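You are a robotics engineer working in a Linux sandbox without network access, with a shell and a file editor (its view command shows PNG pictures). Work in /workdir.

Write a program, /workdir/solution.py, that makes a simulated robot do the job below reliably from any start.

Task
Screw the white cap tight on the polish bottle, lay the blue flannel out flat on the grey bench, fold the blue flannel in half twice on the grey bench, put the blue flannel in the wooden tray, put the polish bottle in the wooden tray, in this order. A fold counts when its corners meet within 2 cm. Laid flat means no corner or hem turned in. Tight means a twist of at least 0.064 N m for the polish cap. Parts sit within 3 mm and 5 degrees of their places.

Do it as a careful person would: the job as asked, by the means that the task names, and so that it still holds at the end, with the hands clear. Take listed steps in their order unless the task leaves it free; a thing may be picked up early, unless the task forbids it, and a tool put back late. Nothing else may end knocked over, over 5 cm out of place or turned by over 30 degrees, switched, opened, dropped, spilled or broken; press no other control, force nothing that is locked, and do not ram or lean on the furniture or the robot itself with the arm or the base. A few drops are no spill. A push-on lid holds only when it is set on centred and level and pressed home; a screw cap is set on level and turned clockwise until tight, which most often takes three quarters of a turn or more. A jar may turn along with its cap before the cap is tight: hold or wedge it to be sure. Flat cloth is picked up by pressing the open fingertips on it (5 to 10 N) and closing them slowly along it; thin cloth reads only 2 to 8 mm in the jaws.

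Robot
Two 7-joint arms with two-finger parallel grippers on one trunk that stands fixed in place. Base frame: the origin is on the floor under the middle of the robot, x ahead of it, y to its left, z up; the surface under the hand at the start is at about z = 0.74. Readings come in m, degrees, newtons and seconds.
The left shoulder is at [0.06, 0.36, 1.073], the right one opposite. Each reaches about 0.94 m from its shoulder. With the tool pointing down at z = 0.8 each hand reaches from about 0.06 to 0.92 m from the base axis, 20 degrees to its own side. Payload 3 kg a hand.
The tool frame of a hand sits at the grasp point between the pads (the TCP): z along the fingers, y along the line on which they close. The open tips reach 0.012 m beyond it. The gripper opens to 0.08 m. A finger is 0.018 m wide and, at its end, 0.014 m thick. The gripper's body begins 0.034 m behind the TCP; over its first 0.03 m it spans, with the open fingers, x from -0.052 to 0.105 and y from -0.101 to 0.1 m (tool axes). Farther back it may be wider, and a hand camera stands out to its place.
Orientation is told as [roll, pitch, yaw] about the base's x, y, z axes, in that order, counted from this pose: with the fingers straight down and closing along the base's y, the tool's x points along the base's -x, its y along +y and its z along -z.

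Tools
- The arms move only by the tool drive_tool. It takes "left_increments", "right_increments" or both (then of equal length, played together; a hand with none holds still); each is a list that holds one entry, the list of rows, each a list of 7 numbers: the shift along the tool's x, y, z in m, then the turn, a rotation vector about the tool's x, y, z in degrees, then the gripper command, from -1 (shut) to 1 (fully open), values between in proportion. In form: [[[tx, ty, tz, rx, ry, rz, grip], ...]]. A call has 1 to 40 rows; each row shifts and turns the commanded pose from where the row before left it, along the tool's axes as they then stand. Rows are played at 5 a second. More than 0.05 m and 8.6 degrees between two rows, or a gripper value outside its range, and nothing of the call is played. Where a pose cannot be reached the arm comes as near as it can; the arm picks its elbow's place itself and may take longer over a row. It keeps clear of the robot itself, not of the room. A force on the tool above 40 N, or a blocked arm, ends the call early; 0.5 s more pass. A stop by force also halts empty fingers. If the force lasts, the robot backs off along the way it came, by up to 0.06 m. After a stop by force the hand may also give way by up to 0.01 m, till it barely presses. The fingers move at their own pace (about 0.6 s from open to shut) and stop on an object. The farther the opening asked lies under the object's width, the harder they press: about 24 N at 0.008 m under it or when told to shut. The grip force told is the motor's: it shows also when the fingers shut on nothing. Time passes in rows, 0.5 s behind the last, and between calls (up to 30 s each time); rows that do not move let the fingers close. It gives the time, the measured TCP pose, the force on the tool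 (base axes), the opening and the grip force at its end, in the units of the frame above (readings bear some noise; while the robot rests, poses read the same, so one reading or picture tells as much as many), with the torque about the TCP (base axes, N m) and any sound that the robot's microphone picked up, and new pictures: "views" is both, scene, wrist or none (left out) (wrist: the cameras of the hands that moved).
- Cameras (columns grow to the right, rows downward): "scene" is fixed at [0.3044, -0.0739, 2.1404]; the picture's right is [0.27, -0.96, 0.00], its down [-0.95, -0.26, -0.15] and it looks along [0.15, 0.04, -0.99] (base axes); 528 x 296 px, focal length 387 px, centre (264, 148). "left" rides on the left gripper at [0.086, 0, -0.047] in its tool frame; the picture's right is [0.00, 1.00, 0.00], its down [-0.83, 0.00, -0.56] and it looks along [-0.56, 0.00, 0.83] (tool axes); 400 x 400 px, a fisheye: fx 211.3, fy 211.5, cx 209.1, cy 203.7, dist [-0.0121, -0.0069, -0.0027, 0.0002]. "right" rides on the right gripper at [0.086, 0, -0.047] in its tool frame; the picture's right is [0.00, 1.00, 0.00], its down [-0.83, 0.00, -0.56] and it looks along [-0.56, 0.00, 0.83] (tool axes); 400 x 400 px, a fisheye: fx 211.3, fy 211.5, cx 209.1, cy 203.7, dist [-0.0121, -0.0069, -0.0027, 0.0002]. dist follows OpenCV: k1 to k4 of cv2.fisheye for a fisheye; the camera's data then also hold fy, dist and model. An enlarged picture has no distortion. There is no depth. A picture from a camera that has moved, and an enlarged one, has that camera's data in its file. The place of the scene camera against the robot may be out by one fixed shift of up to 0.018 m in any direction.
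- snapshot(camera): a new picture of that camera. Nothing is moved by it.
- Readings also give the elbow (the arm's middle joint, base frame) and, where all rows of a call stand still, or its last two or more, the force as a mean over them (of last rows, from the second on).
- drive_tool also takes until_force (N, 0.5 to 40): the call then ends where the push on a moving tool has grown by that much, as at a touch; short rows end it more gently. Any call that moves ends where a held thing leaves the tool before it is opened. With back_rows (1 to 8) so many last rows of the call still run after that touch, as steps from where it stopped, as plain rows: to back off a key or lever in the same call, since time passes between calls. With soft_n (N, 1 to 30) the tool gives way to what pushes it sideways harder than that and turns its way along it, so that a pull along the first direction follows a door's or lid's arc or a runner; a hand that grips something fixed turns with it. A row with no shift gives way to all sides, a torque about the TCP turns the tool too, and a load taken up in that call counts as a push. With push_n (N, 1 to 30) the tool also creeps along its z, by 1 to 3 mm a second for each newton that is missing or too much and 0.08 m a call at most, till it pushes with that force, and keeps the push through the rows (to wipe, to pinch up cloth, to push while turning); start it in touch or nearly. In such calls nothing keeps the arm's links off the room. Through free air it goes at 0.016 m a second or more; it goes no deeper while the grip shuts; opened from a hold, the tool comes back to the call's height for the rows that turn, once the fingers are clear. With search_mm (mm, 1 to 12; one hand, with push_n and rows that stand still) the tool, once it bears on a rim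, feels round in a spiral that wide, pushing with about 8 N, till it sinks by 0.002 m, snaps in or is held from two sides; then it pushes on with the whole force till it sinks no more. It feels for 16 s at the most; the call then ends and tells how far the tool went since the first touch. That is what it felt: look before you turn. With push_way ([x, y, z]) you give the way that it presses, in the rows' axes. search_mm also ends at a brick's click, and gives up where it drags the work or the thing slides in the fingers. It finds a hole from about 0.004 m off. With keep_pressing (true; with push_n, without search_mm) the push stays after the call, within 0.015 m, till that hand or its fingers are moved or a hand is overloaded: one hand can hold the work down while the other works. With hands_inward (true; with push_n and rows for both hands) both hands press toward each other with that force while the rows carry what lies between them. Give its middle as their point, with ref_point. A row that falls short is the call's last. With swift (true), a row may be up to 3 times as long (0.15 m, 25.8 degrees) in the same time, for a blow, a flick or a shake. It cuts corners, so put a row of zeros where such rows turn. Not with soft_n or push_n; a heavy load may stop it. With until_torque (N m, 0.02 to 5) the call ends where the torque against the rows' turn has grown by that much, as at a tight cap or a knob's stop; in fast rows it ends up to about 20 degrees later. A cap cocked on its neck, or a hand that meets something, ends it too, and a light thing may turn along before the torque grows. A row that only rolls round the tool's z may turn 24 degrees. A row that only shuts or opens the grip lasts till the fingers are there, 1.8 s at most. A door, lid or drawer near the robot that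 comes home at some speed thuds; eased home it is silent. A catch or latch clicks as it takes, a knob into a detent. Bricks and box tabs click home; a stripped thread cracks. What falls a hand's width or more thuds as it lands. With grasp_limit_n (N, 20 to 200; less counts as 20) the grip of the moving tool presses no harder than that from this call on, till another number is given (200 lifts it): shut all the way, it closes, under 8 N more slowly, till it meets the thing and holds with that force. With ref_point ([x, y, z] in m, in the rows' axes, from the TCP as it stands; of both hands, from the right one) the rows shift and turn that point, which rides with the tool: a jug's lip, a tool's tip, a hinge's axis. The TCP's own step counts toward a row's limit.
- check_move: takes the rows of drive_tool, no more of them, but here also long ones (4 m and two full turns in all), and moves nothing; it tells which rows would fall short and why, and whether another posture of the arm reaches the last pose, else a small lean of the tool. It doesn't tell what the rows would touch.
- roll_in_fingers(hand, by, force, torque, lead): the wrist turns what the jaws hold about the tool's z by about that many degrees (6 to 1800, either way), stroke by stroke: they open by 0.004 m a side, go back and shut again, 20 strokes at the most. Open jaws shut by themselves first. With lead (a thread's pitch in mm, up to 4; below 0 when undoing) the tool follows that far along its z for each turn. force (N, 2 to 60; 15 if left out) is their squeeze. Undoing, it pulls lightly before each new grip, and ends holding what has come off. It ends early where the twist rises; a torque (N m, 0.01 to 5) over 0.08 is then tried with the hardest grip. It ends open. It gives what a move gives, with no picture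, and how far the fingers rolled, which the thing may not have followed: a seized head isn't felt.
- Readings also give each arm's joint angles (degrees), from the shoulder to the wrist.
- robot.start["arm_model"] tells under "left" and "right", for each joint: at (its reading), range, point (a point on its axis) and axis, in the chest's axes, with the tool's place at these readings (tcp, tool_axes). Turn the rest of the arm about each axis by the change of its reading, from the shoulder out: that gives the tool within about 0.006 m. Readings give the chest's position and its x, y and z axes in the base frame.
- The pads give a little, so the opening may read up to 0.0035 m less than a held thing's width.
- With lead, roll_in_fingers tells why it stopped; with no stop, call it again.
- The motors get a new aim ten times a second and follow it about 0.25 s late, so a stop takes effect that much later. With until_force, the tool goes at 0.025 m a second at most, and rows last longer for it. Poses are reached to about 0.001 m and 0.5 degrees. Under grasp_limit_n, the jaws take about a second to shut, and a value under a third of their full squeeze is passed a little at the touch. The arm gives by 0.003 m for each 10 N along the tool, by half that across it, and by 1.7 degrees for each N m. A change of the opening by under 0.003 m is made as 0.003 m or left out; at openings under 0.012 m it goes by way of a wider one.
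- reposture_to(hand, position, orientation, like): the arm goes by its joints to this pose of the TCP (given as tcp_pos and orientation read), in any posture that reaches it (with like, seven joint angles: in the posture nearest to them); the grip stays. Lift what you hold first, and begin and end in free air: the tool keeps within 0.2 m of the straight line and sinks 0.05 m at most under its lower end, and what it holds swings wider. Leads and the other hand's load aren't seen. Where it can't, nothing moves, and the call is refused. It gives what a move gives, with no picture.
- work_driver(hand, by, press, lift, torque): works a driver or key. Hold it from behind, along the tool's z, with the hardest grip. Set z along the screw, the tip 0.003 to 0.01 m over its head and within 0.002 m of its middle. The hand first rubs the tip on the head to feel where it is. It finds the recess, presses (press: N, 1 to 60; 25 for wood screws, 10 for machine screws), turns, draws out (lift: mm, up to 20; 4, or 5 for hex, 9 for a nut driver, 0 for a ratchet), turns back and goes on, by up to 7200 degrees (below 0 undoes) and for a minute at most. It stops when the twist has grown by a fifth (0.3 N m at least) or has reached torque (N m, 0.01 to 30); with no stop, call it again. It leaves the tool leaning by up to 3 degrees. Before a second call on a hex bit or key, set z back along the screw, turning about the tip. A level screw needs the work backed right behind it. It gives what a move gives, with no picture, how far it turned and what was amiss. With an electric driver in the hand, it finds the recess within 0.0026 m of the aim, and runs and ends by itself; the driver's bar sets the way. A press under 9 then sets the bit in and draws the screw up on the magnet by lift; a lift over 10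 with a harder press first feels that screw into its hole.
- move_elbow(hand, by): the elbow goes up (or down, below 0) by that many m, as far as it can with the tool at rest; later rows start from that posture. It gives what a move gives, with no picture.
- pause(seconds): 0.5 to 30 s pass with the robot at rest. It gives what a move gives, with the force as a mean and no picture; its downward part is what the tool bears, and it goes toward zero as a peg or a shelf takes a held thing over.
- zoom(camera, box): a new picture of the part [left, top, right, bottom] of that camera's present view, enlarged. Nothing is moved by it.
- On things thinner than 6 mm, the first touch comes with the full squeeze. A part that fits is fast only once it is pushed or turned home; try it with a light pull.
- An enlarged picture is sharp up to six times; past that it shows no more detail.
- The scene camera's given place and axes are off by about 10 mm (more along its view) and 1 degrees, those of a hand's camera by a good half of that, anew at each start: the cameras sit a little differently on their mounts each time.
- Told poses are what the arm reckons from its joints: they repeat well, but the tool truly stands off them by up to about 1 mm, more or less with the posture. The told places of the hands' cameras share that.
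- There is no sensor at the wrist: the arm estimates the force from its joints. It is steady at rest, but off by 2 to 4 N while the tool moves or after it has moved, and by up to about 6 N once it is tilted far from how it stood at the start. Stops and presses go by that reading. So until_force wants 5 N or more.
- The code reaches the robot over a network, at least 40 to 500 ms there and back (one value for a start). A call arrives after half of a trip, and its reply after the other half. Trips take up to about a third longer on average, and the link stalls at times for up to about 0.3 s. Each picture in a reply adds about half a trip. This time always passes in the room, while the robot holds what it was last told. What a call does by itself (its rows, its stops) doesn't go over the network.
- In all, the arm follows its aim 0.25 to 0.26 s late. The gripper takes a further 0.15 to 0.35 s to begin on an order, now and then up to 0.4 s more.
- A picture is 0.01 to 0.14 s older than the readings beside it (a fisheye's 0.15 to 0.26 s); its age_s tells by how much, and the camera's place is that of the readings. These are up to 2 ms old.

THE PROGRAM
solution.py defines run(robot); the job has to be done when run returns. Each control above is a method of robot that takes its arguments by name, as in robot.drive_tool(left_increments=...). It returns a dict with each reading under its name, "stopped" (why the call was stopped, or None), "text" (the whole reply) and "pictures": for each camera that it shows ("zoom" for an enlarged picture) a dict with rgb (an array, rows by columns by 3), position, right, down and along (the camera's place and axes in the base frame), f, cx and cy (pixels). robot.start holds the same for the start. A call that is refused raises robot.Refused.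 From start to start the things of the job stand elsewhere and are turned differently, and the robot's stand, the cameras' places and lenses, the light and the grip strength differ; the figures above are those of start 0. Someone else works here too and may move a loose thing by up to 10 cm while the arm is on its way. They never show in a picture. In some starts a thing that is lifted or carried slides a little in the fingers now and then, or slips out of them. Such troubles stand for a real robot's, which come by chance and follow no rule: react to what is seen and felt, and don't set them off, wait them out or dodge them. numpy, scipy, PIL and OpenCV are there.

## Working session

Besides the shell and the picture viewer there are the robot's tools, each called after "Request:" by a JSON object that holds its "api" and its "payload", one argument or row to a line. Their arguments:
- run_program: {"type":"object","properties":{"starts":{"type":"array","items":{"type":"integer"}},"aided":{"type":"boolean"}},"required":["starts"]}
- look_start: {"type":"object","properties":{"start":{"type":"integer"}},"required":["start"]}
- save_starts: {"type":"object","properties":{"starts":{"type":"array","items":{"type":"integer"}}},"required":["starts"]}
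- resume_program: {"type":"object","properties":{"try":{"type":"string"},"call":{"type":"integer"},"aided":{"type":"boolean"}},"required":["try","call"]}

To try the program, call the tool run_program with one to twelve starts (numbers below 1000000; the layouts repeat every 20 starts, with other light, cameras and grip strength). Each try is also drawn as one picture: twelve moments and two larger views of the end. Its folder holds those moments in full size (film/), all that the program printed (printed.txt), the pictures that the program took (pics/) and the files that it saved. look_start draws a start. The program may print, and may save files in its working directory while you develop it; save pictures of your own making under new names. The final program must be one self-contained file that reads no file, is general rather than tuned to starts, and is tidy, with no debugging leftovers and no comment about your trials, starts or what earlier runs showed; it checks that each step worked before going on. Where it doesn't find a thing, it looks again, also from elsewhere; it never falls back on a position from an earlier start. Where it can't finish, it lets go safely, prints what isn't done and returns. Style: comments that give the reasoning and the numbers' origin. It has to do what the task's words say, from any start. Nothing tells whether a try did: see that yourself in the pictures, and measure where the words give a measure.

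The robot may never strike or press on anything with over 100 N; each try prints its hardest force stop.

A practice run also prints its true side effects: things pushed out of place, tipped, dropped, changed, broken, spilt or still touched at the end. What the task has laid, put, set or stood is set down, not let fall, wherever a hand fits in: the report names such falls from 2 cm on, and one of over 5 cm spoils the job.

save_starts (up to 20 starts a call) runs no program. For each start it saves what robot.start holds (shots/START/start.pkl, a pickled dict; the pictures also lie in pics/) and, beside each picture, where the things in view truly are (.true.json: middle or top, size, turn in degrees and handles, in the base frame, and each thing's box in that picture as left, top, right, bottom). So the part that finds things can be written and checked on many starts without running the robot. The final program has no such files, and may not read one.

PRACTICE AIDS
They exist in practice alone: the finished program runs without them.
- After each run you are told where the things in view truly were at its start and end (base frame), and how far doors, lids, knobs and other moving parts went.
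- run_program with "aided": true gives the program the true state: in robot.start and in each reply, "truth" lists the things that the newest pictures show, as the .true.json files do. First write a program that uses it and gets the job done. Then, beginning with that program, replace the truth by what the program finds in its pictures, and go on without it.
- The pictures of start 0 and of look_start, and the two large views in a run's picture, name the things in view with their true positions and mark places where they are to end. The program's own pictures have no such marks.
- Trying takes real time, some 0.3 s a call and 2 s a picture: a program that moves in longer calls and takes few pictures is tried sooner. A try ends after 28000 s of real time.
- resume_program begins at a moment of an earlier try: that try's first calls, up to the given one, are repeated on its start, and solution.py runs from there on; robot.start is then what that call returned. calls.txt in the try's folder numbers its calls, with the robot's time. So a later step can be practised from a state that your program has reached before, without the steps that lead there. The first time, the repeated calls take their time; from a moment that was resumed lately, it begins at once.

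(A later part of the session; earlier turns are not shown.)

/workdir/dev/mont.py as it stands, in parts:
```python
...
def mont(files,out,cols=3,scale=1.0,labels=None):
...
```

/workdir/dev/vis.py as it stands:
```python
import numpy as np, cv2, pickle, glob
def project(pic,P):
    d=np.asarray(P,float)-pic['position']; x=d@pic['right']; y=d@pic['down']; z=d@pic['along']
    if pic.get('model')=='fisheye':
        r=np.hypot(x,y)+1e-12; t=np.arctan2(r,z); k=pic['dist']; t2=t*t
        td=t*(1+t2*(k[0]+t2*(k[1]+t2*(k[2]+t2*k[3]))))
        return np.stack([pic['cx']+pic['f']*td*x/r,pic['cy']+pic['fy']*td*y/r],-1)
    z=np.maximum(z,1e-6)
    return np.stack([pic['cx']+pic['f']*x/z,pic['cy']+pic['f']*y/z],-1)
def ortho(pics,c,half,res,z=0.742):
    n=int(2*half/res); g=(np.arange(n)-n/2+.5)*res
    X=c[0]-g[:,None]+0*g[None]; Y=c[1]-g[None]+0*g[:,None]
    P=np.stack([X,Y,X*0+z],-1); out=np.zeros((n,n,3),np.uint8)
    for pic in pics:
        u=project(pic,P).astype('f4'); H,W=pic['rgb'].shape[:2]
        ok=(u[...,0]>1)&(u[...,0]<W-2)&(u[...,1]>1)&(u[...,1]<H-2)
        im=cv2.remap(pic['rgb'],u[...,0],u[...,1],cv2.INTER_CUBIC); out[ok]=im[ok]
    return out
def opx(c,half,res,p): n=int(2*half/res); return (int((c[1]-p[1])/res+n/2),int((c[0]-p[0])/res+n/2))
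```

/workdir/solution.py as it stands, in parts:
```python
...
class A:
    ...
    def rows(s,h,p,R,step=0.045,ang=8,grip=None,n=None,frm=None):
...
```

View /workdir/dev/m.png

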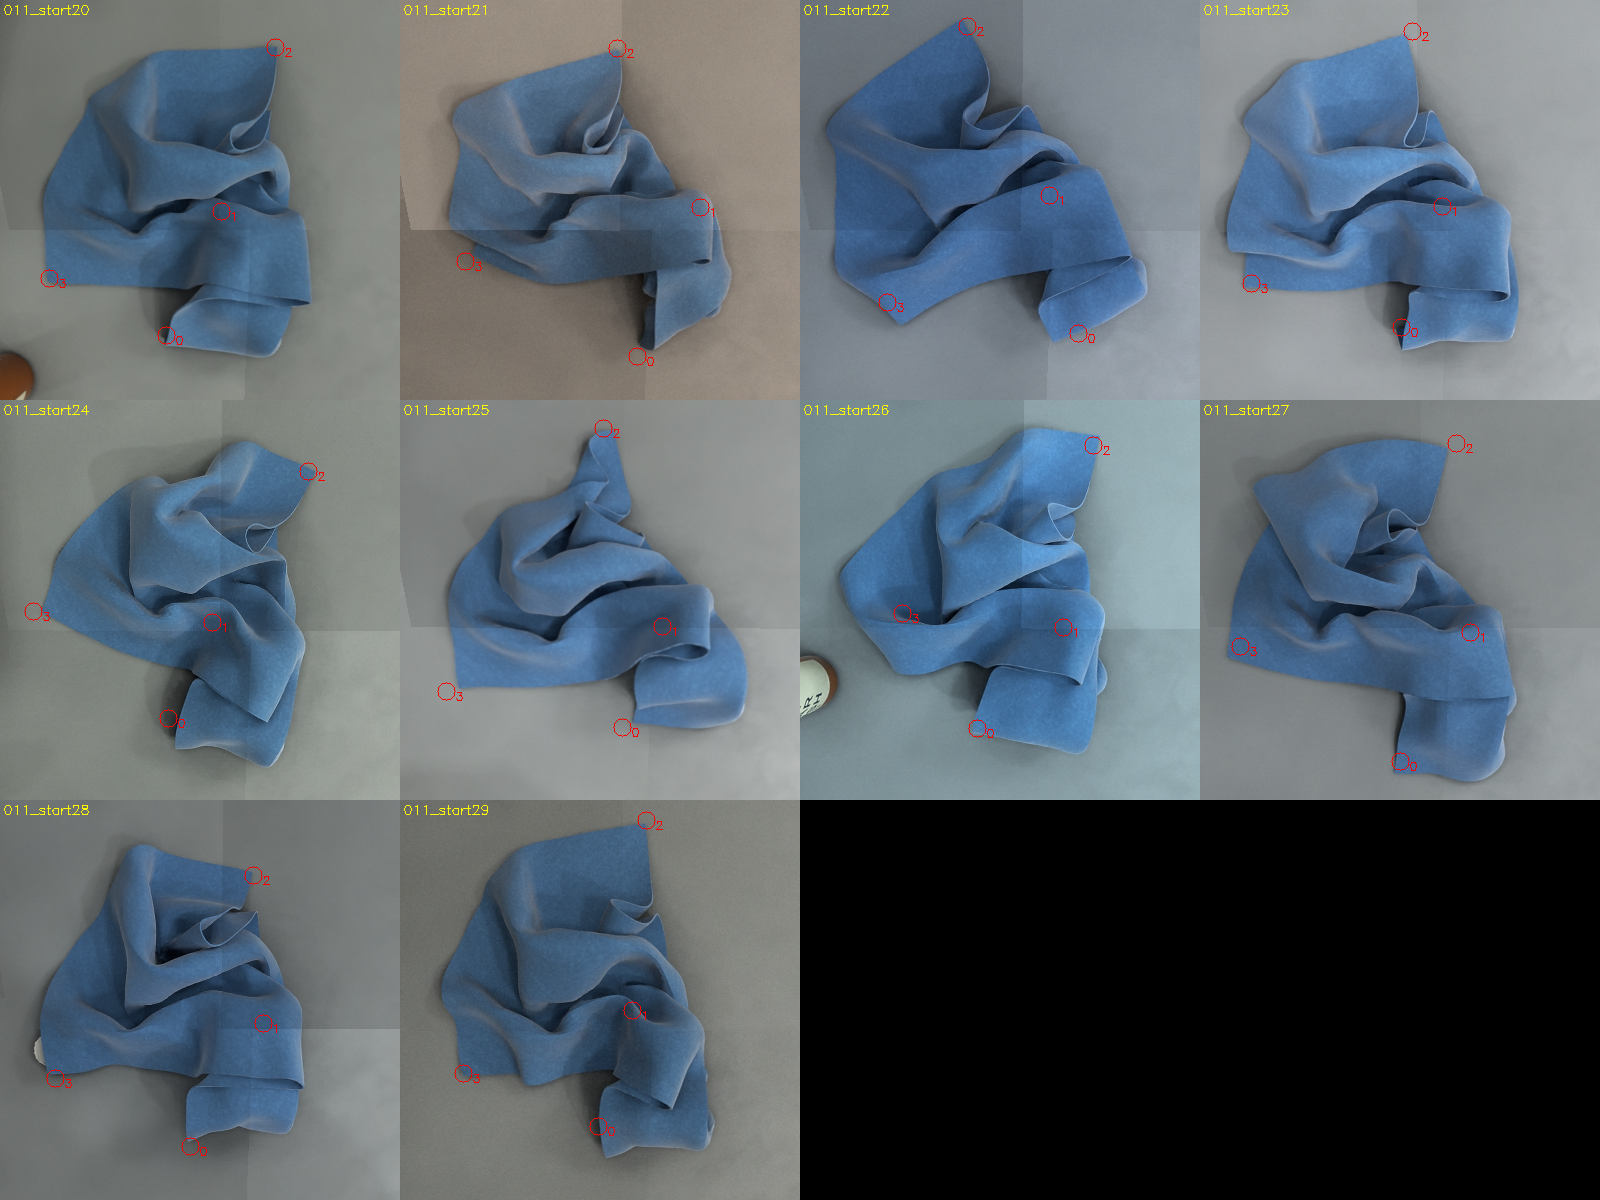

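```bash
cd /workdir; cat > dev/lib1.py <<'E'
import numpy as np, time, pickle, json, cv2
from scipy.spatial.transform import Rotation as Rot, Slerp
_L=[]
def print(*a):
    _L.append(" ".join(str(x) for x in a)); open("log.txt","w").write("\n".join(_L)+"\n")
R0=np.diag([-1.,1,-1]); ZT=0.74
SH={'left':np.array([.06,.36,1.073]),'right':np.array([.06,-.36,1.073])}
def R_of(o): return Rot.from_euler('xyz',o,degrees=True).as_matrix()@R0
def rot(axis,deg): return Rot.from_rotvec(np.array(axis,float)/np.linalg.norm(axis)*deg,degrees=True).as_matrix()
def unit(v): v=np.array(v,float); return v/np.linalg.norm(v)
def stretch(h,p,R):
    v=np.array(p)-0.2104*R[:,2]-SH[h]; a=v@R[:,2]; b=np.sqrt(max(0,v@v-a*a)); return np.hypot(a,b-0.088)
def reach(h,p,R,lim=0.70):
    d=unit([*(np.array(p)-SH[h])[:2],0]); ax=np.cross(d,[0,0,1])
    for t in range(0,61):
        Q=rot(ax,t)@R
        if stretch(h,p,Q)<=lim: break
    return Q
def ang(d): return np.degrees(np.arctan2(d[1],d[0]))
def G(w): return w/0.04-1
class A:
    def __init__(s,robot):
        s.r=robot; s.last=robot.start; s.grip={h:min(1,s.last[h+'_width']/0.04-1+0.003) if s.last[h+'_grasp_force']<3 else -1 for h in('left','right')}; s.T={}; s.see(robot.start); s.D=[]
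    def see(s,r):
        for t in r.get('truth') or []: s.T[t['name']]=t
    def pose(s,h): return np.array(s.last[h+'_tcp_pos']),R_of(s.last[h+'_orientation'])
    def move(s,step=0.045,turn=8,tag='',views=None,hold=0,opts={},**paths):
        """paths: hand -> list of (p,R,grip)"""
        cur={h:(*s.pose(h),s.grip[h]) for h in paths}; rows={h:[] for h in paths}
        for k in range(max(len(v) for v in paths.values())):
            tg={}
            for h,v in paths.items():
                p,R,g=v[min(k,len(v)-1)]
                tg[h]=(cur[h][0] if p is None else np.array(p,float),cur[h][1] if R is None else R,cur[h][2] if g is None else g)
            rv={h:Rot.from_matrix(cur[h][1].T@tg[h][1]).as_rotvec(degrees=True) for h in paths}
            n=int(max(1,*[np.ceil(max(np.linalg.norm(tg[h][0]-cur[h][0])/step,np.linalg.norm(rv[h])/turn)) for h in paths]))
            for h in paths:
                Rc=cur[h][1]
                for i in range(n):
                    rows[h].append([float(v) for v in [*(Rc.T@(tg[h][0]-cur[h][0])/n),*(rv[h]/n),tg[h][2]]]); Rc=Rc@Rot.from_rotvec(rv[h]/n,degrees=True).as_matrix()
            cur=tg
        for h in paths: s.grip[h]=cur[h][2]; rows[h]+=[[0,0,0,0,0,0,float(cur[h][2])]]*hold
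        N=len(next(iter(rows.values()))); t=time.time(); t0=s.last['time_s']
        for i in range(0,N,40):
            kw=dict(opts)
            if views and i+40>=N: kw['views']=views
            r=s.r.drive_tool(**{h+'_increments':[rows[h][i:i+40]] for h in paths},**kw); s.last=r; s.see(r)
            if r['stopped']: break
        ex=' | '.join(l for l in r['text'].split('\n') if not l.startswith(('left_','right_','chest','time_s','left joints','right joints','stopped')))
        print(tag,'t',r['time_s'],'sim %.1f real %.0f'%(r['time_s']-t0,time.time()-t),*['%s %s err%s w%.4f F%s'%(h[0],np.round(cur[h][0],3).tolist(),np.round(1000*(s.pose(h)[0]-cur[h][0])).astype(int).tolist(),r[h+'_width'],r[h+'_contact_force']) for h in paths],(r['stopped'] or '')[:90],ex[:150])
        return r
    def cloth(s,tag=''):
        f=s.T['blue flannel']; C=np.array(f['own_corners'])
        print('S',tag,C.tolist(),f['lies_open'],f['top_z'],'sides',[round(float(np.linalg.norm(C[i]-C[(i+1)%4])),3) for i in range(4)]); return C
    def look(s,c,tag):
        s.move(tag='look',left=[([0.35,0.15,1.0],R_of([0,0,0]),None)],right=[([c[0]+0.03,c[1],1.06],R_of([0,13,0]),1)])
        z=s.r.zoom(camera='right',box=[100,20,320,240]); s.see(z); s.D.append((tag,z['pictures']['zoom'],s.T['blue flannel'])); pickle.dump(s.D,open('looks.pkl','wb')); return s.cloth(tag)
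    def pinch(s,w=0.03,push=7,z=0.757,**P):
        s.move(tag='above',**{h:[([p[0],p[1],0.86],R,G(w))] for h,(p,R) in P.items()})
        s.move(tag='down',**{h:[([p[0],p[1],0.775],R,None),([p[0],p[1],z],R,None)] for h,(p,R) in P.items()})
        n=6
        return s.move(tag='pinch',opts=dict(push_n=push),views='wrist',**{h:[(None,None,None)]*3+[(None,None,G(w*(1-(i+1)/n))) for i in range(n)]+[(None,None,-1)] for h in P})
E
cat dev/lib1.py - > solution.py <<'E'
def run(robot):
    a=A(robot); T=a.T
    a.move(left=[([0.35,0.3,1.05],R_of([0,0,0]),1)],right=[([0.4,-0.55,1.05],R_of([0,0,0]),1)],views='both')
    f=T['blue flannel']; C=np.array(f['own_corners']); c=np.array(f['centre'])
    bench=np.array(T['grey bench']['top']); tray=np.array(T['care tray']['top'])
    L=0.30; ins=0.022
    yl=tray[1]-0.165; xn=max(bench[0]-0.435+0.04,0.36)
    P={}
    for h,k in(('left',3),('right',2)):
        d=unit((c-C[k])[:2]); yaw=ang(d)
        if h=='right': yaw=(yaw%360)-180
        p=C[k,:2]+ins*d; P[h]=(p,reach(h,[*p,0.755],R_of([0,0,yaw])))
    a.pinch(**P)
    e=ins/2**.5; Y={'left':yl-e,'right':yl-L+e}; YAW={'left':-135,'right':-45}
    H=ZT+L+0.04
    a.move(tag='lift',step=0.035,**{h:[([*P[h][0],0.85],None,None),([*(P[h][0]+[xn,Y[h]])/2,0.98],R_of([0,0,YAW[h]+45]),None),([xn-0.03,Y[h],H],R_of([0,0,YAW[h]]),None)] for h in P},views='both'); a.cloth('hang')
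    xe=xn+L-e
    pts=[(xn-0.03,H-0.05),(xn+0.02,H-0.075),(xe-0.05,0.79),(xe,0.762)]
    a.move(tag='lay',step=0.025,**{h:[([x,Y[h],z],reach(h,[x,Y[h],z],R_of([0,0,YAW[h]])),None) for x,z in pts] for h in P},views='both'); a.cloth('laid')
    a.move(tag='open',**{h:[(None,None,G(0.03))]*3+[(a.pose(h)[0]+[0,0,0.1],None,None)] for h in P})
    C=a.look([xn+L/2,yl-L/2],'flat')
E
```

```text
(no output)
```

Request:
{"api": "run_program", "payload": {
  "starts": [2,5,9,12,14,18],
  "aided": true
}}

```text
start 2: the program ran to its end; ended at 40 s after 9 calls; force stops 0; side effects: none; picture: runs/012_start2/film.png
truly, at the start (base frame, m): polish bottle middle [0.516, -0.016, 0.792], turned 176.0 degrees; polish cap middle [0.501, 0.063, 0.748], turned 168.0 degrees; blue flannel middle [0.626, -0.328, 0.762], its own corners [[0.529, -0.381, 0.741], [0.64, -0.357, 0.741], [0.775, -0.292, 0.741], [0.554, -0.227, 0.741]], 30% lying open; grey bench top [0.795, 0.168, 0.74], turned -90.0 degrees; care tray top [0.748, 0.082, 0.745], turned -91.0 degrees; white power plug middle [0.513, 0.231, 0.745], turned -168.0 degrees; black power plug middle [0.563, 0.238, 0.745], turned -170.0 degrees; orange patch plug middle [0.463, 0.272, 0.746], turned -160.0 degrees; white power lead middle [0.513, 0.34, 0.742]; orange patch lead middle [0.463, 0.375, 0.743]; blue patch plug middle [0.413, 0.355, 0.746], turned -162.0 degrees; black power lead middle [0.563, 0.39, 0.742]; white power plug middle [0.513, 0.449, 0.745], turned -167.0 degrees; orange patch plug middle [0.463, 0.478, 0.746], turned -160.0 degrees; wooden tray middle [0.748, 0.082, 0.752], turned -91.0 degrees; black power plug middle [0.513, 0.528, 0.745], turned -170.0 degrees
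truly, at the end (base frame, m): polish bottle middle [0.516, -0.016, 0.792], turned 176.0 degrees; polish cap middle [0.501, 0.063, 0.748], turned 168.0 degrees; blue flannel middle [0.646, -0.33, 0.756], its own corners [[0.559, -0.365, 0.741], [0.64, -0.357, 0.741], [0.776, -0.296, 0.741], [0.561, -0.245, 0.741]], 29% lying open; grey bench top [0.795, 0.168, 0.74], turned -90.0 degrees; care tray top [0.748, 0.082, 0.745], turned -91.0 degrees; orange patch plug middle [0.463, 0.272, 0.746], turned -160.0 degrees; white power plug middle [0.513, 0.231, 0.745], turned -168.0 degrees; blue patch plug middle [0.413, 0.355, 0.746], turned -162.0 degrees; black power plug middle [0.563, 0.238, 0.745], turned -170.0 degrees; white power lead middle [0.513, 0.34, 0.742]; orange patch lead middle [0.463, 0.375, 0.743]; black power lead middle [0.563, 0.39, 0.742]; orange patch plug middle [0.463, 0.478, 0.746], turned -160.0 degrees; white power plug middle [0.513, 0.449, 0.745], turned -167.0 degrees

start 5: the program ran to its end; ended at 30 s after 9 calls; force stops 0; side effects: none; picture: runs/012_start5/film.png
truly, at the start (base frame, m): polish bottle middle [0.4, 0.237, 0.792], turned 36.0 degrees; polish cap middle [0.41, 0.013, 0.748], turned 6.0 degrees; blue flannel middle [0.506, -0.22, 0.761], its own corners [[0.414, -0.228, 0.741], [0.495, -0.26, 0.741], [0.653, -0.213, 0.742], [0.443, -0.087, 0.741]], 26% lying open; grey bench top [0.695, 0.268, 0.74], turned -90.0 degrees; care tray top [0.633, 0.154, 0.745], turned -90.0 degrees; black power plug middle [0.463, 0.338, 0.745], turned -170.0 degrees; white power plug middle [0.413, 0.331, 0.745], turned -168.0 degrees; orange patch plug middle [0.363, 0.372, 0.746], turned -160.0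 degrees; wooden tray middle [0.633, 0.154, 0.752], turned -90.0 degrees; white power lead middle [0.413, 0.44, 0.742]; black power lead middle [0.463, 0.49, 0.742]; orange patch lead middle [0.363, 0.475, 0.743]; string stock case middle [1.025, -0.225, 0.8], turned -96.0 degrees; blue patch plug middle [0.313, 0.455, 0.746], turned -162.0 degrees
truly, at the end (base frame, m): polish bottle middle [0.4, 0.237, 0.792], turned 36.0 degrees; polish cap middle [0.41, 0.013, 0.748], turned 6.0 degrees; blue flannel middle [0.506, -0.22, 0.761], its own corners [[0.414, -0.228, 0.741], [0.495, -0.26, 0.741], [0.654, -0.212, 0.741], [0.443, -0.087, 0.741]], 26% lying open; grey bench top [0.695, 0.268, 0.74], turned -90.0 degrees; care tray top [0.633, 0.154, 0.745], turned -90.0 degrees; white power plug middle [0.413, 0.331, 0.745], turned -168.0 degrees; black power plug middle [0.463, 0.338, 0.745], turned -170.0 degrees; orange patch plug middle [0.363, 0.372, 0.746], turned -160.0 degrees; wooden tray middle [0.633, 0.154, 0.752], turned -90.0 degrees; white power lead middle [0.413, 0.44, 0.742]; blue patch plug middle [0.313, 0.455, 0.746], turned -162.0 degrees; orange patch lead middle [0.363, 0.475, 0.743]; black power lead middle [0.463, 0.49, 0.742]

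start 9: the program ran to its end; ended at 29 s after 9 calls; force stops 0; side effects: none; picture: runs/012_start9/film.png
truly, at the start (base frame, m): polish bottle middle [0.487, 0.132, 0.792], turned -23.0 degrees; polish cap middle [0.476, 0.044, 0.748], turned -137.0 degrees; blue flannel middle [0.569, -0.316, 0.759], its own corners [[0.478, -0.305, 0.741], [0.571, -0.332, 0.741], [0.723, -0.343, 0.741], [0.52, -0.197, 0.744]], 30% lying open; grey bench top [0.795, 0.168, 0.74], turned -90.0 degrees; care tray top [0.721, 0.029, 0.745], turned -92.0 degrees; black power plug middle [0.563, 0.238, 0.745], turned -170.0 degrees; white power plug middle [0.513, 0.231, 0.745], turned -168.0 degrees; orange patch plug middle [0.463, 0.272, 0.746], turned -160.0 degrees; white power lead middle [0.513, 0.34, 0.742]; black power lead middle [0.563, 0.39, 0.742]; orange patch lead middle [0.463, 0.375, 0.743]; blue patch plug middle [0.413, 0.355, 0.746], turned -162.0 degrees; white power plug middle [0.513, 0.449, 0.745], turned -167.0 degrees; wooden tray middle [0.721, 0.029, 0.752], turned -92.0 degrees; orange patch plug middle [0.463, 0.478, 0.746], turned -160.0 degrees; black power plug middle [0.513, 0.528, 0.745], turned -170.0 degrees
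truly, at the end (base frame, m): polish bottle middle [0.487, 0.132, 0.792], turned -23.0 degrees; polish cap middle [0.476, 0.044, 0.748], turned -137.0 degrees; blue flannel middle [0.569, -0.316, 0.759], its own corners [[0.478, -0.305, 0.741], [0.571, -0.332, 0.741], [0.723, -0.343, 0.741], [0.52, -0.197, 0.744]], 30% lying open; grey bench top [0.795, 0.168, 0.74], turned -90.0 degrees; care tray top [0.721, 0.029, 0.745], turned -92.0 degrees; orange patch plug middle [0.463, 0.272, 0.746], turned -160.0 degrees; white power plug middle [0.513, 0.231, 0.745], turned -168.0 degrees; blue patch plug middle [0.413, 0.355, 0.746], turned -162.0 degrees; black power plug middle [0.563, 0.238, 0.745], turned -170.0 degrees; white power lead middle [0.513, 0.34, 0.742]; orange patch lead middle [0.463, 0.375, 0.743]; black power lead middle [0.563, 0.39, 0.742]; orange patch plug middle [0.463, 0.478, 0.746], turned -160.0 degrees; white power plug middle [0.513, 0.449, 0.745], turned -167.0 degrees

start 12: the program ran to its end; ended at 34 s after 9 calls; force stops 1, the hardest at 40 N; side effects: none; picture: runs/012_start12/film.png
truly, at the start (base frame, m): polish bottle middle [0.501, 0.05, 0.792], turned -123.0 degrees; polish cap middle [0.529, -0.101, 0.748], turned -112.0 degrees; blue flannel middle [0.675, -0.376, 0.76], its own corners [[0.578, -0.386, 0.741], [0.66, -0.435, 0.752], [0.844, -0.366, 0.741], [0.605, -0.249, 0.741]], 31% lying open; grey bench top [0.845, 0.118, 0.74], turned -90.0 degrees; care tray top [0.751, 0.013, 0.745], turned -85.0 degrees; white power plug middle [0.563, 0.181, 0.745], turned -168.0 degrees; orange patch plug middle [0.513, 0.222, 0.746], turned -160.0 degrees; black power plug middle [0.613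, 0.188, 0.745], turned -170.0 degrees; white power lead middle [0.563, 0.29, 0.742]; blue patch plug middle [0.463, 0.305, 0.746], turned -162.0 degrees; orange patch lead middle [0.513, 0.325, 0.743]; black power lead middle [0.613, 0.34, 0.742]; white power plug middle [0.563, 0.399, 0.745], turned -167.0 degrees; orange patch plug middle [0.513, 0.428, 0.746], turned -160.0 degrees; wooden tray middle [0.751, 0.013, 0.752], turned -85.0 degrees; black power plug middle [0.563, 0.478, 0.745], turned -170.0 degrees
truly, at the end (base frame, m): polish bottle middle [0.501, 0.05, 0.792], turned -123.0 degrees; polish cap middle [0.529, -0.101, 0.748], turned -112.0 degrees; blue flannel middle [0.536, -0.43, 0.755], its own corners [[0.575, -0.412, 0.741], [0.482, -0.371, 0.741], [0.752, -0.445, 0.749], [0.448, -0.431, 0.77]], 29% lying open; grey bench top [0.845, 0.118, 0.74], turned -90.0 degrees; care tray top [0.751, 0.013, 0.745], turned -85.0 degrees; orange patch plug middle [0.513, 0.222, 0.746], turned -160.0 degrees; blue patch plug middle [0.463, 0.305, 0.746], turned -162.0 degrees; white power plug middle [0.563, 0.181, 0.745], turned -168.0 degrees; orange patch lead middle [0.513, 0.325, 0.743]; white power lead middle [0.563, 0.29, 0.742]; black power plug middle [0.613, 0.188, 0.745], turned -170.0 degrees; orange patch plug middle [0.513, 0.428, 0.746], turned -160.0 degrees; black power lead middle [0.613, 0.34, 0.742]; white power plug middle [0.563, 0.399, 0.745], turned -167.0 degrees; blue patch lead middle [0.463, 0.485, 0.743]

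start 14: the program ran to its end; ended at 30 s after 9 calls; force stops 0; side effects: none; picture: runs/012_start14/film.png
truly, at the start (base frame, m): polish bottle middle [0.339, -0.012, 0.792], turned -171.0 degrees; polish cap middle [0.35, 0.172, 0.748], turned 135.0 degrees; blue flannel middle [0.538, -0.293, 0.763], its own corners [[0.432, -0.298, 0.742], [0.521, -0.297, 0.741], [0.703, -0.276, 0.741], [0.468, -0.177, 0.741]], 30% lying open; grey bench top [0.695, 0.168, 0.74], turned -90.0 degrees; care tray top [0.559, 0.051, 0.745], turned -82.0 degrees; wooden tray middle [0.559, 0.051, 0.752], turned -82.0 degrees; black power plug middle [0.463, 0.238, 0.745], turned -170.0 degrees; white power plug middle [0.413, 0.231, 0.745], turned -168.0 degrees; orange patch plug middle [0.363, 0.272, 0.746], turned -160.0 degrees; white power lead middle [0.413, 0.34, 0.742]; black power lead middle [0.463, 0.39, 0.742]; orange patch lead middle [0.363, 0.375, 0.743]; blue patch plug middle [0.313, 0.355, 0.746], turned -162.0 degrees
truly, at the end (base frame, m): polish bottle middle [0.339, -0.012, 0.792], turned -171.0 degrees; polish cap middle [0.35, 0.172, 0.748], turned 135.0 degrees; blue flannel middle [0.538, -0.293, 0.763], its own corners [[0.432, -0.298, 0.742], [0.521, -0.297, 0.741], [0.703, -0.276, 0.741], [0.468, -0.177, 0.741]], 30% lying open; grey bench top [0.695, 0.168, 0.74], turned -90.0 degrees; care tray top [0.559, 0.051, 0.745], turned -82.0 degrees; white power plug middle [0.413, 0.231, 0.745], turned -168.0 degrees; orange patch plug middle [0.363, 0.272, 0.746], turned -160.0 degrees; black power plug middle [0.463, 0.238, 0.745], turned -170.0 degrees; white power lead middle [0.413, 0.34, 0.742]; blue patch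 plug middle [0.313, 0.355, 0.746], turned -162.0 degrees; orange patch lead middle [0.363, 0.375, 0.743]; wooden tray middle [0.559, 0.051, 0.752], turned -82.0 degrees; black power lead middle [0.463, 0.39, 0.742]; white power plug middle [0.413, 0.449, 0.745], turned -167.0 degrees; orange patch plug middle [0.363, 0.478, 0.746], turned -160.0 degrees

start 18: the program ran to its end; ended at 30 s after 9 calls; force stops 0; side effects: none; picture: runs/012_start18/film.png
truly, at the start (base frame, m): polish bottle middle [0.486, 0.027, 0.792], turned 108.0 degrees; polish cap middle [0.472, 0.155, 0.748], turned -35.0 degrees; blue flannel middle [0.658, -0.278, 0.761], its own corners [[0.556, -0.257, 0.741], [0.629, -0.322, 0.745], [0.807, -0.307, 0.741], [0.613, -0.148, 0.741]], 30% lying open; grey bench top [0.795, 0.168, 0.74], turned -90.0 degrees; care tray top [0.728, 0.034, 0.745], turned -91.0 degrees; black power plug middle [0.563, 0.238, 0.745], turned -170.0 degrees; white power plug middle [0.513, 0.231, 0.745], turned -168.0 degrees; orange patch plug middle [0.463, 0.272, 0.746], turned -160.0 degrees; white power lead middle [0.513, 0.34, 0.742]; black power lead middle [0.563, 0.39, 0.742]; orange patch lead middle [0.463, 0.375, 0.743]; blue patch plug middle [0.413, 0.355, 0.746], turned -162.0 degrees; white power plug middle [0.513, 0.449, 0.745], turned -167.0 degrees; wooden tray middle [0.728, 0.034, 0.752], turned -91.0 degrees; orange patch plug middle [0.463, 0.478, 0.746], turned -160.0 degrees; pedalboard middle [0.706, 0.535, 0.78], turned -90.0 degrees
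truly, at the end (base frame, m): polish bottle middle [0.486, 0.027, 0.792], turned 108.0 degrees; polish cap middle [0.472, 0.155, 0.748], turned -35.0 degrees; blue flannel middle [0.658, -0.278, 0.761], its own corners [[0.556, -0.257, 0.741], [0.629, -0.322, 0.745], [0.807, -0.307, 0.741], [0.613, -0.148, 0.741]], 30% lying open; grey bench top [0.795, 0.168, 0.74], turned -90.0 degrees; care tray top [0.728, 0.034, 0.745], turned -91.0 degrees; orange patch plug middle [0.463, 0.272, 0.746], turned -160.0 degrees; white power plug middle [0.513, 0.231, 0.745], turned -168.0 degrees; blue patch plug middle [0.413, 0.355, 0.746], turned -162.0 degrees; black power plug middle [0.563, 0.238, 0.745], turned -170.0 degrees; white power lead middle [0.513, 0.34, 0.742]; orange patch lead middle [0.463, 0.375, 0.743]; black power lead middle [0.563, 0.39, 0.742]; orange patch plug middle [0.463, 0.478, 0.746], turned -160.0 degrees; white power plug middle [0.513, 0.449, 0.745], turned -167.0 degrees
```

```bash
cd /workdir; cat > dev/looks.py <<'E'
import sys; sys.path.insert(0,'/workdir/dev')
from vis import *; from mont import mont
ims=[];L=[]
for pat in sys.argv[2:]:
  for f in sorted(glob.glob(pat+'/looks.pkl')):
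    for tag,pic,T in pickle.load(open(f,'rb')):
        c=np.array(T['centre']); half=0.2 if T['lies_open']>0.35 else 0.15; res=half/190
        im=ortho([pic],c,half,res)[:,:,::-1].copy()
        for i,p in enumerate(T['own_corners']): cv2.circle(im,opx(c,half,res,p),7,(0,0,255),1); cv2.putText(im,str(i),tuple(np.add(opx(c,half,res,p),(-8+5*i,16))),0,0.35,(0,0,255))
        ims.append(im);L.append(f.split('/')[-2]+' '+tag+' %.2f'%T['lies_open'])
mont(ims,'/workdir/dev/m.png',int(sys.argv[1]),1,L)
E
cut -c1-250 runs/012_start12/log.txt; grep "S flat" runs/012*/log.txt; python3 dev/looks.py 3 'runs/012*'
```

```text
 t 2.9 sim 2.9 real 6 l [0.35, 0.3, 1.05] err[0, 0, 0] w0.0799 F[0.0, 0.5, -0.1] r [0.4, -0.55, 1.05] err[1, 0, 0] w0.0799 F[-0.5, -0.2, -0.9]  
above t 6.8 sim 3.9 real 5 l [0.616, -0.268, 0.86] err[-2, -1, 0] w0.0300 F[0.5, -0.6, 0.0] r [0.822, -0.367, 0.86] err[0, -1, 1] w0.0302 F[-0.4, -0.2, -0.4]  
down t 8.7 sim 1.9 real 5 l [0.616, -0.268, 0.757] err[0, 0, 0] w0.0300 F[0.8, 2.4, 1.0] r [0.822, -0.367, 0.757] err[0, 0, 1] w0.0302 F[-0.4, 0.1, -1.7]  
pinch t 16.3 sim 7.6 real 39 l [0.616, -0.268, 0.757] err[2, -2, -1] w0.0000 F[1.1, 1.8, 7.3] r [0.822, -0.367, 0.758] err[1, 1, -5] w0.0029 F[0.8, 0.1, 7.2]  
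lift t 21.1 sim 4.8 real 31 l [0.42, -0.168, 1.08] err[1, 0, -4] w0.0000 F[3.1, 1.8, -0.2] r [0.42, -0.436, 1.08] err[1, -1, -4] w0.0020 F[-1.2, 0.0, -1.0]  
S hang [[0.543, -0.416, 0.741], [0.476, -0.401, 0.756], [0.432, -0.45, 1.077], [0.413, -0.402, 0.773]] 0.17 1.081 sides [0.07, 0.328, 0.308, 0.135]
lay t 26.1 sim 5.0 real 31 l [0.734, -0.168, 0.762] err[-13, -1, 7] w0.0000 F[2.5, 1.9, -0.5] r [0.734, -0.436, 0.762] err[-13, 1, 6] w0.0020 F[0.1, 0.0, -2.2] stopped in row 21 (left hand): the force on the tool passed its limit at 40 N (the reading
S laid [[0.575, -0.412, 0.741], [0.482, -0.371, 0.741], [0.733, -0.449, 0.769], [0.448, -0.431, 0.77]] 0.28 0.802 sides [0.102, 0.264, 0.286, 0.132]
open t 29.4 sim 3.3 real 10 l [0.721, -0.169, 0.869] err[-2, -1, 1] w0.0300 F[0.8, 3.4, 0.7] r [0.721, -0.436, 0.868] err[-1, 0, 0] w0.0300 F[-0.5, 0.2, -0.2]  stops so far: 1, the hardest at 40 N
look t 33.4 sim 4.0 real 6 l [0.35, 0.15, 1.0] err[2, 2, 0] w0.0300 F[1.9, 1.4, 0.6] r [0.63, -0.302, 1.06] err[0, -1, 0] w0.0795 F[-0.9, 0.4, -0.9]  stops so far: 1, the hardest at 40 N
S flat [[0.575, -0.412, 0.741], [0.482, -0.371, 0.741], [0.752, -0.445, 0.749], [0.448, -0.431, 0.77]] 0.29 0.802 sides [0.102, 0.28, 0.305, 0.132]
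runs/012_start12/log.txt:S flat [[0.575, -0.412, 0.741], [0.482, -0.371, 0.741], [0.752, -0.445, 0.749], [0.448, -0.431, 0.77]] 0.29 0.802 sides [0.102, 0.28, 0.305, 0.132]
runs/012_start14/log.txt:S flat [[0.432, -0.298, 0.742], [0.521, -0.297, 0.741], [0.703, -0.276, 0.741], [0.468, -0.177, 0.741]] 0.3 0.815 sides [0.089, 0.183, 0.255, 0.126]
runs/012_start18/log.txt:S flat [[0.556, -0.257, 0.741], [0.629, -0.322, 0.745], [0.807, -0.307, 0.741], [0.613, -0.148, 0.741]] 0.3 0.811 sides [0.098, 0.179, 0.251, 0.123]
runs/012_start2/log.txt:S flat [[0.559, -0.365, 0.741], [0.64, -0.357, 0.741], [0.776, -0.296, 0.741], [0.561, -0.245, 0.741]] 0.29 0.791 sides [0.081, 0.149, 0.221, 0.12]
runs/012_start5/log.txt:S flat [[0.414, -0.228, 0.741], [0.495, -0.26, 0.741], [0.654, -0.212, 0.741], [0.443, -0.087, 0.741]] 0.26 0.819 sides [0.087, 0.166, 0.245, 0.144]
runs/012_start9/log.txt:S flat [[0.478, -0.305, 0.741], [0.571, -0.332, 0.741], [0.723, -0.343, 0.741], [0.52, -0.197, 0.744]] 0.3 0.81 sides [0.097, 0.152, 0.25, 0.116]
```

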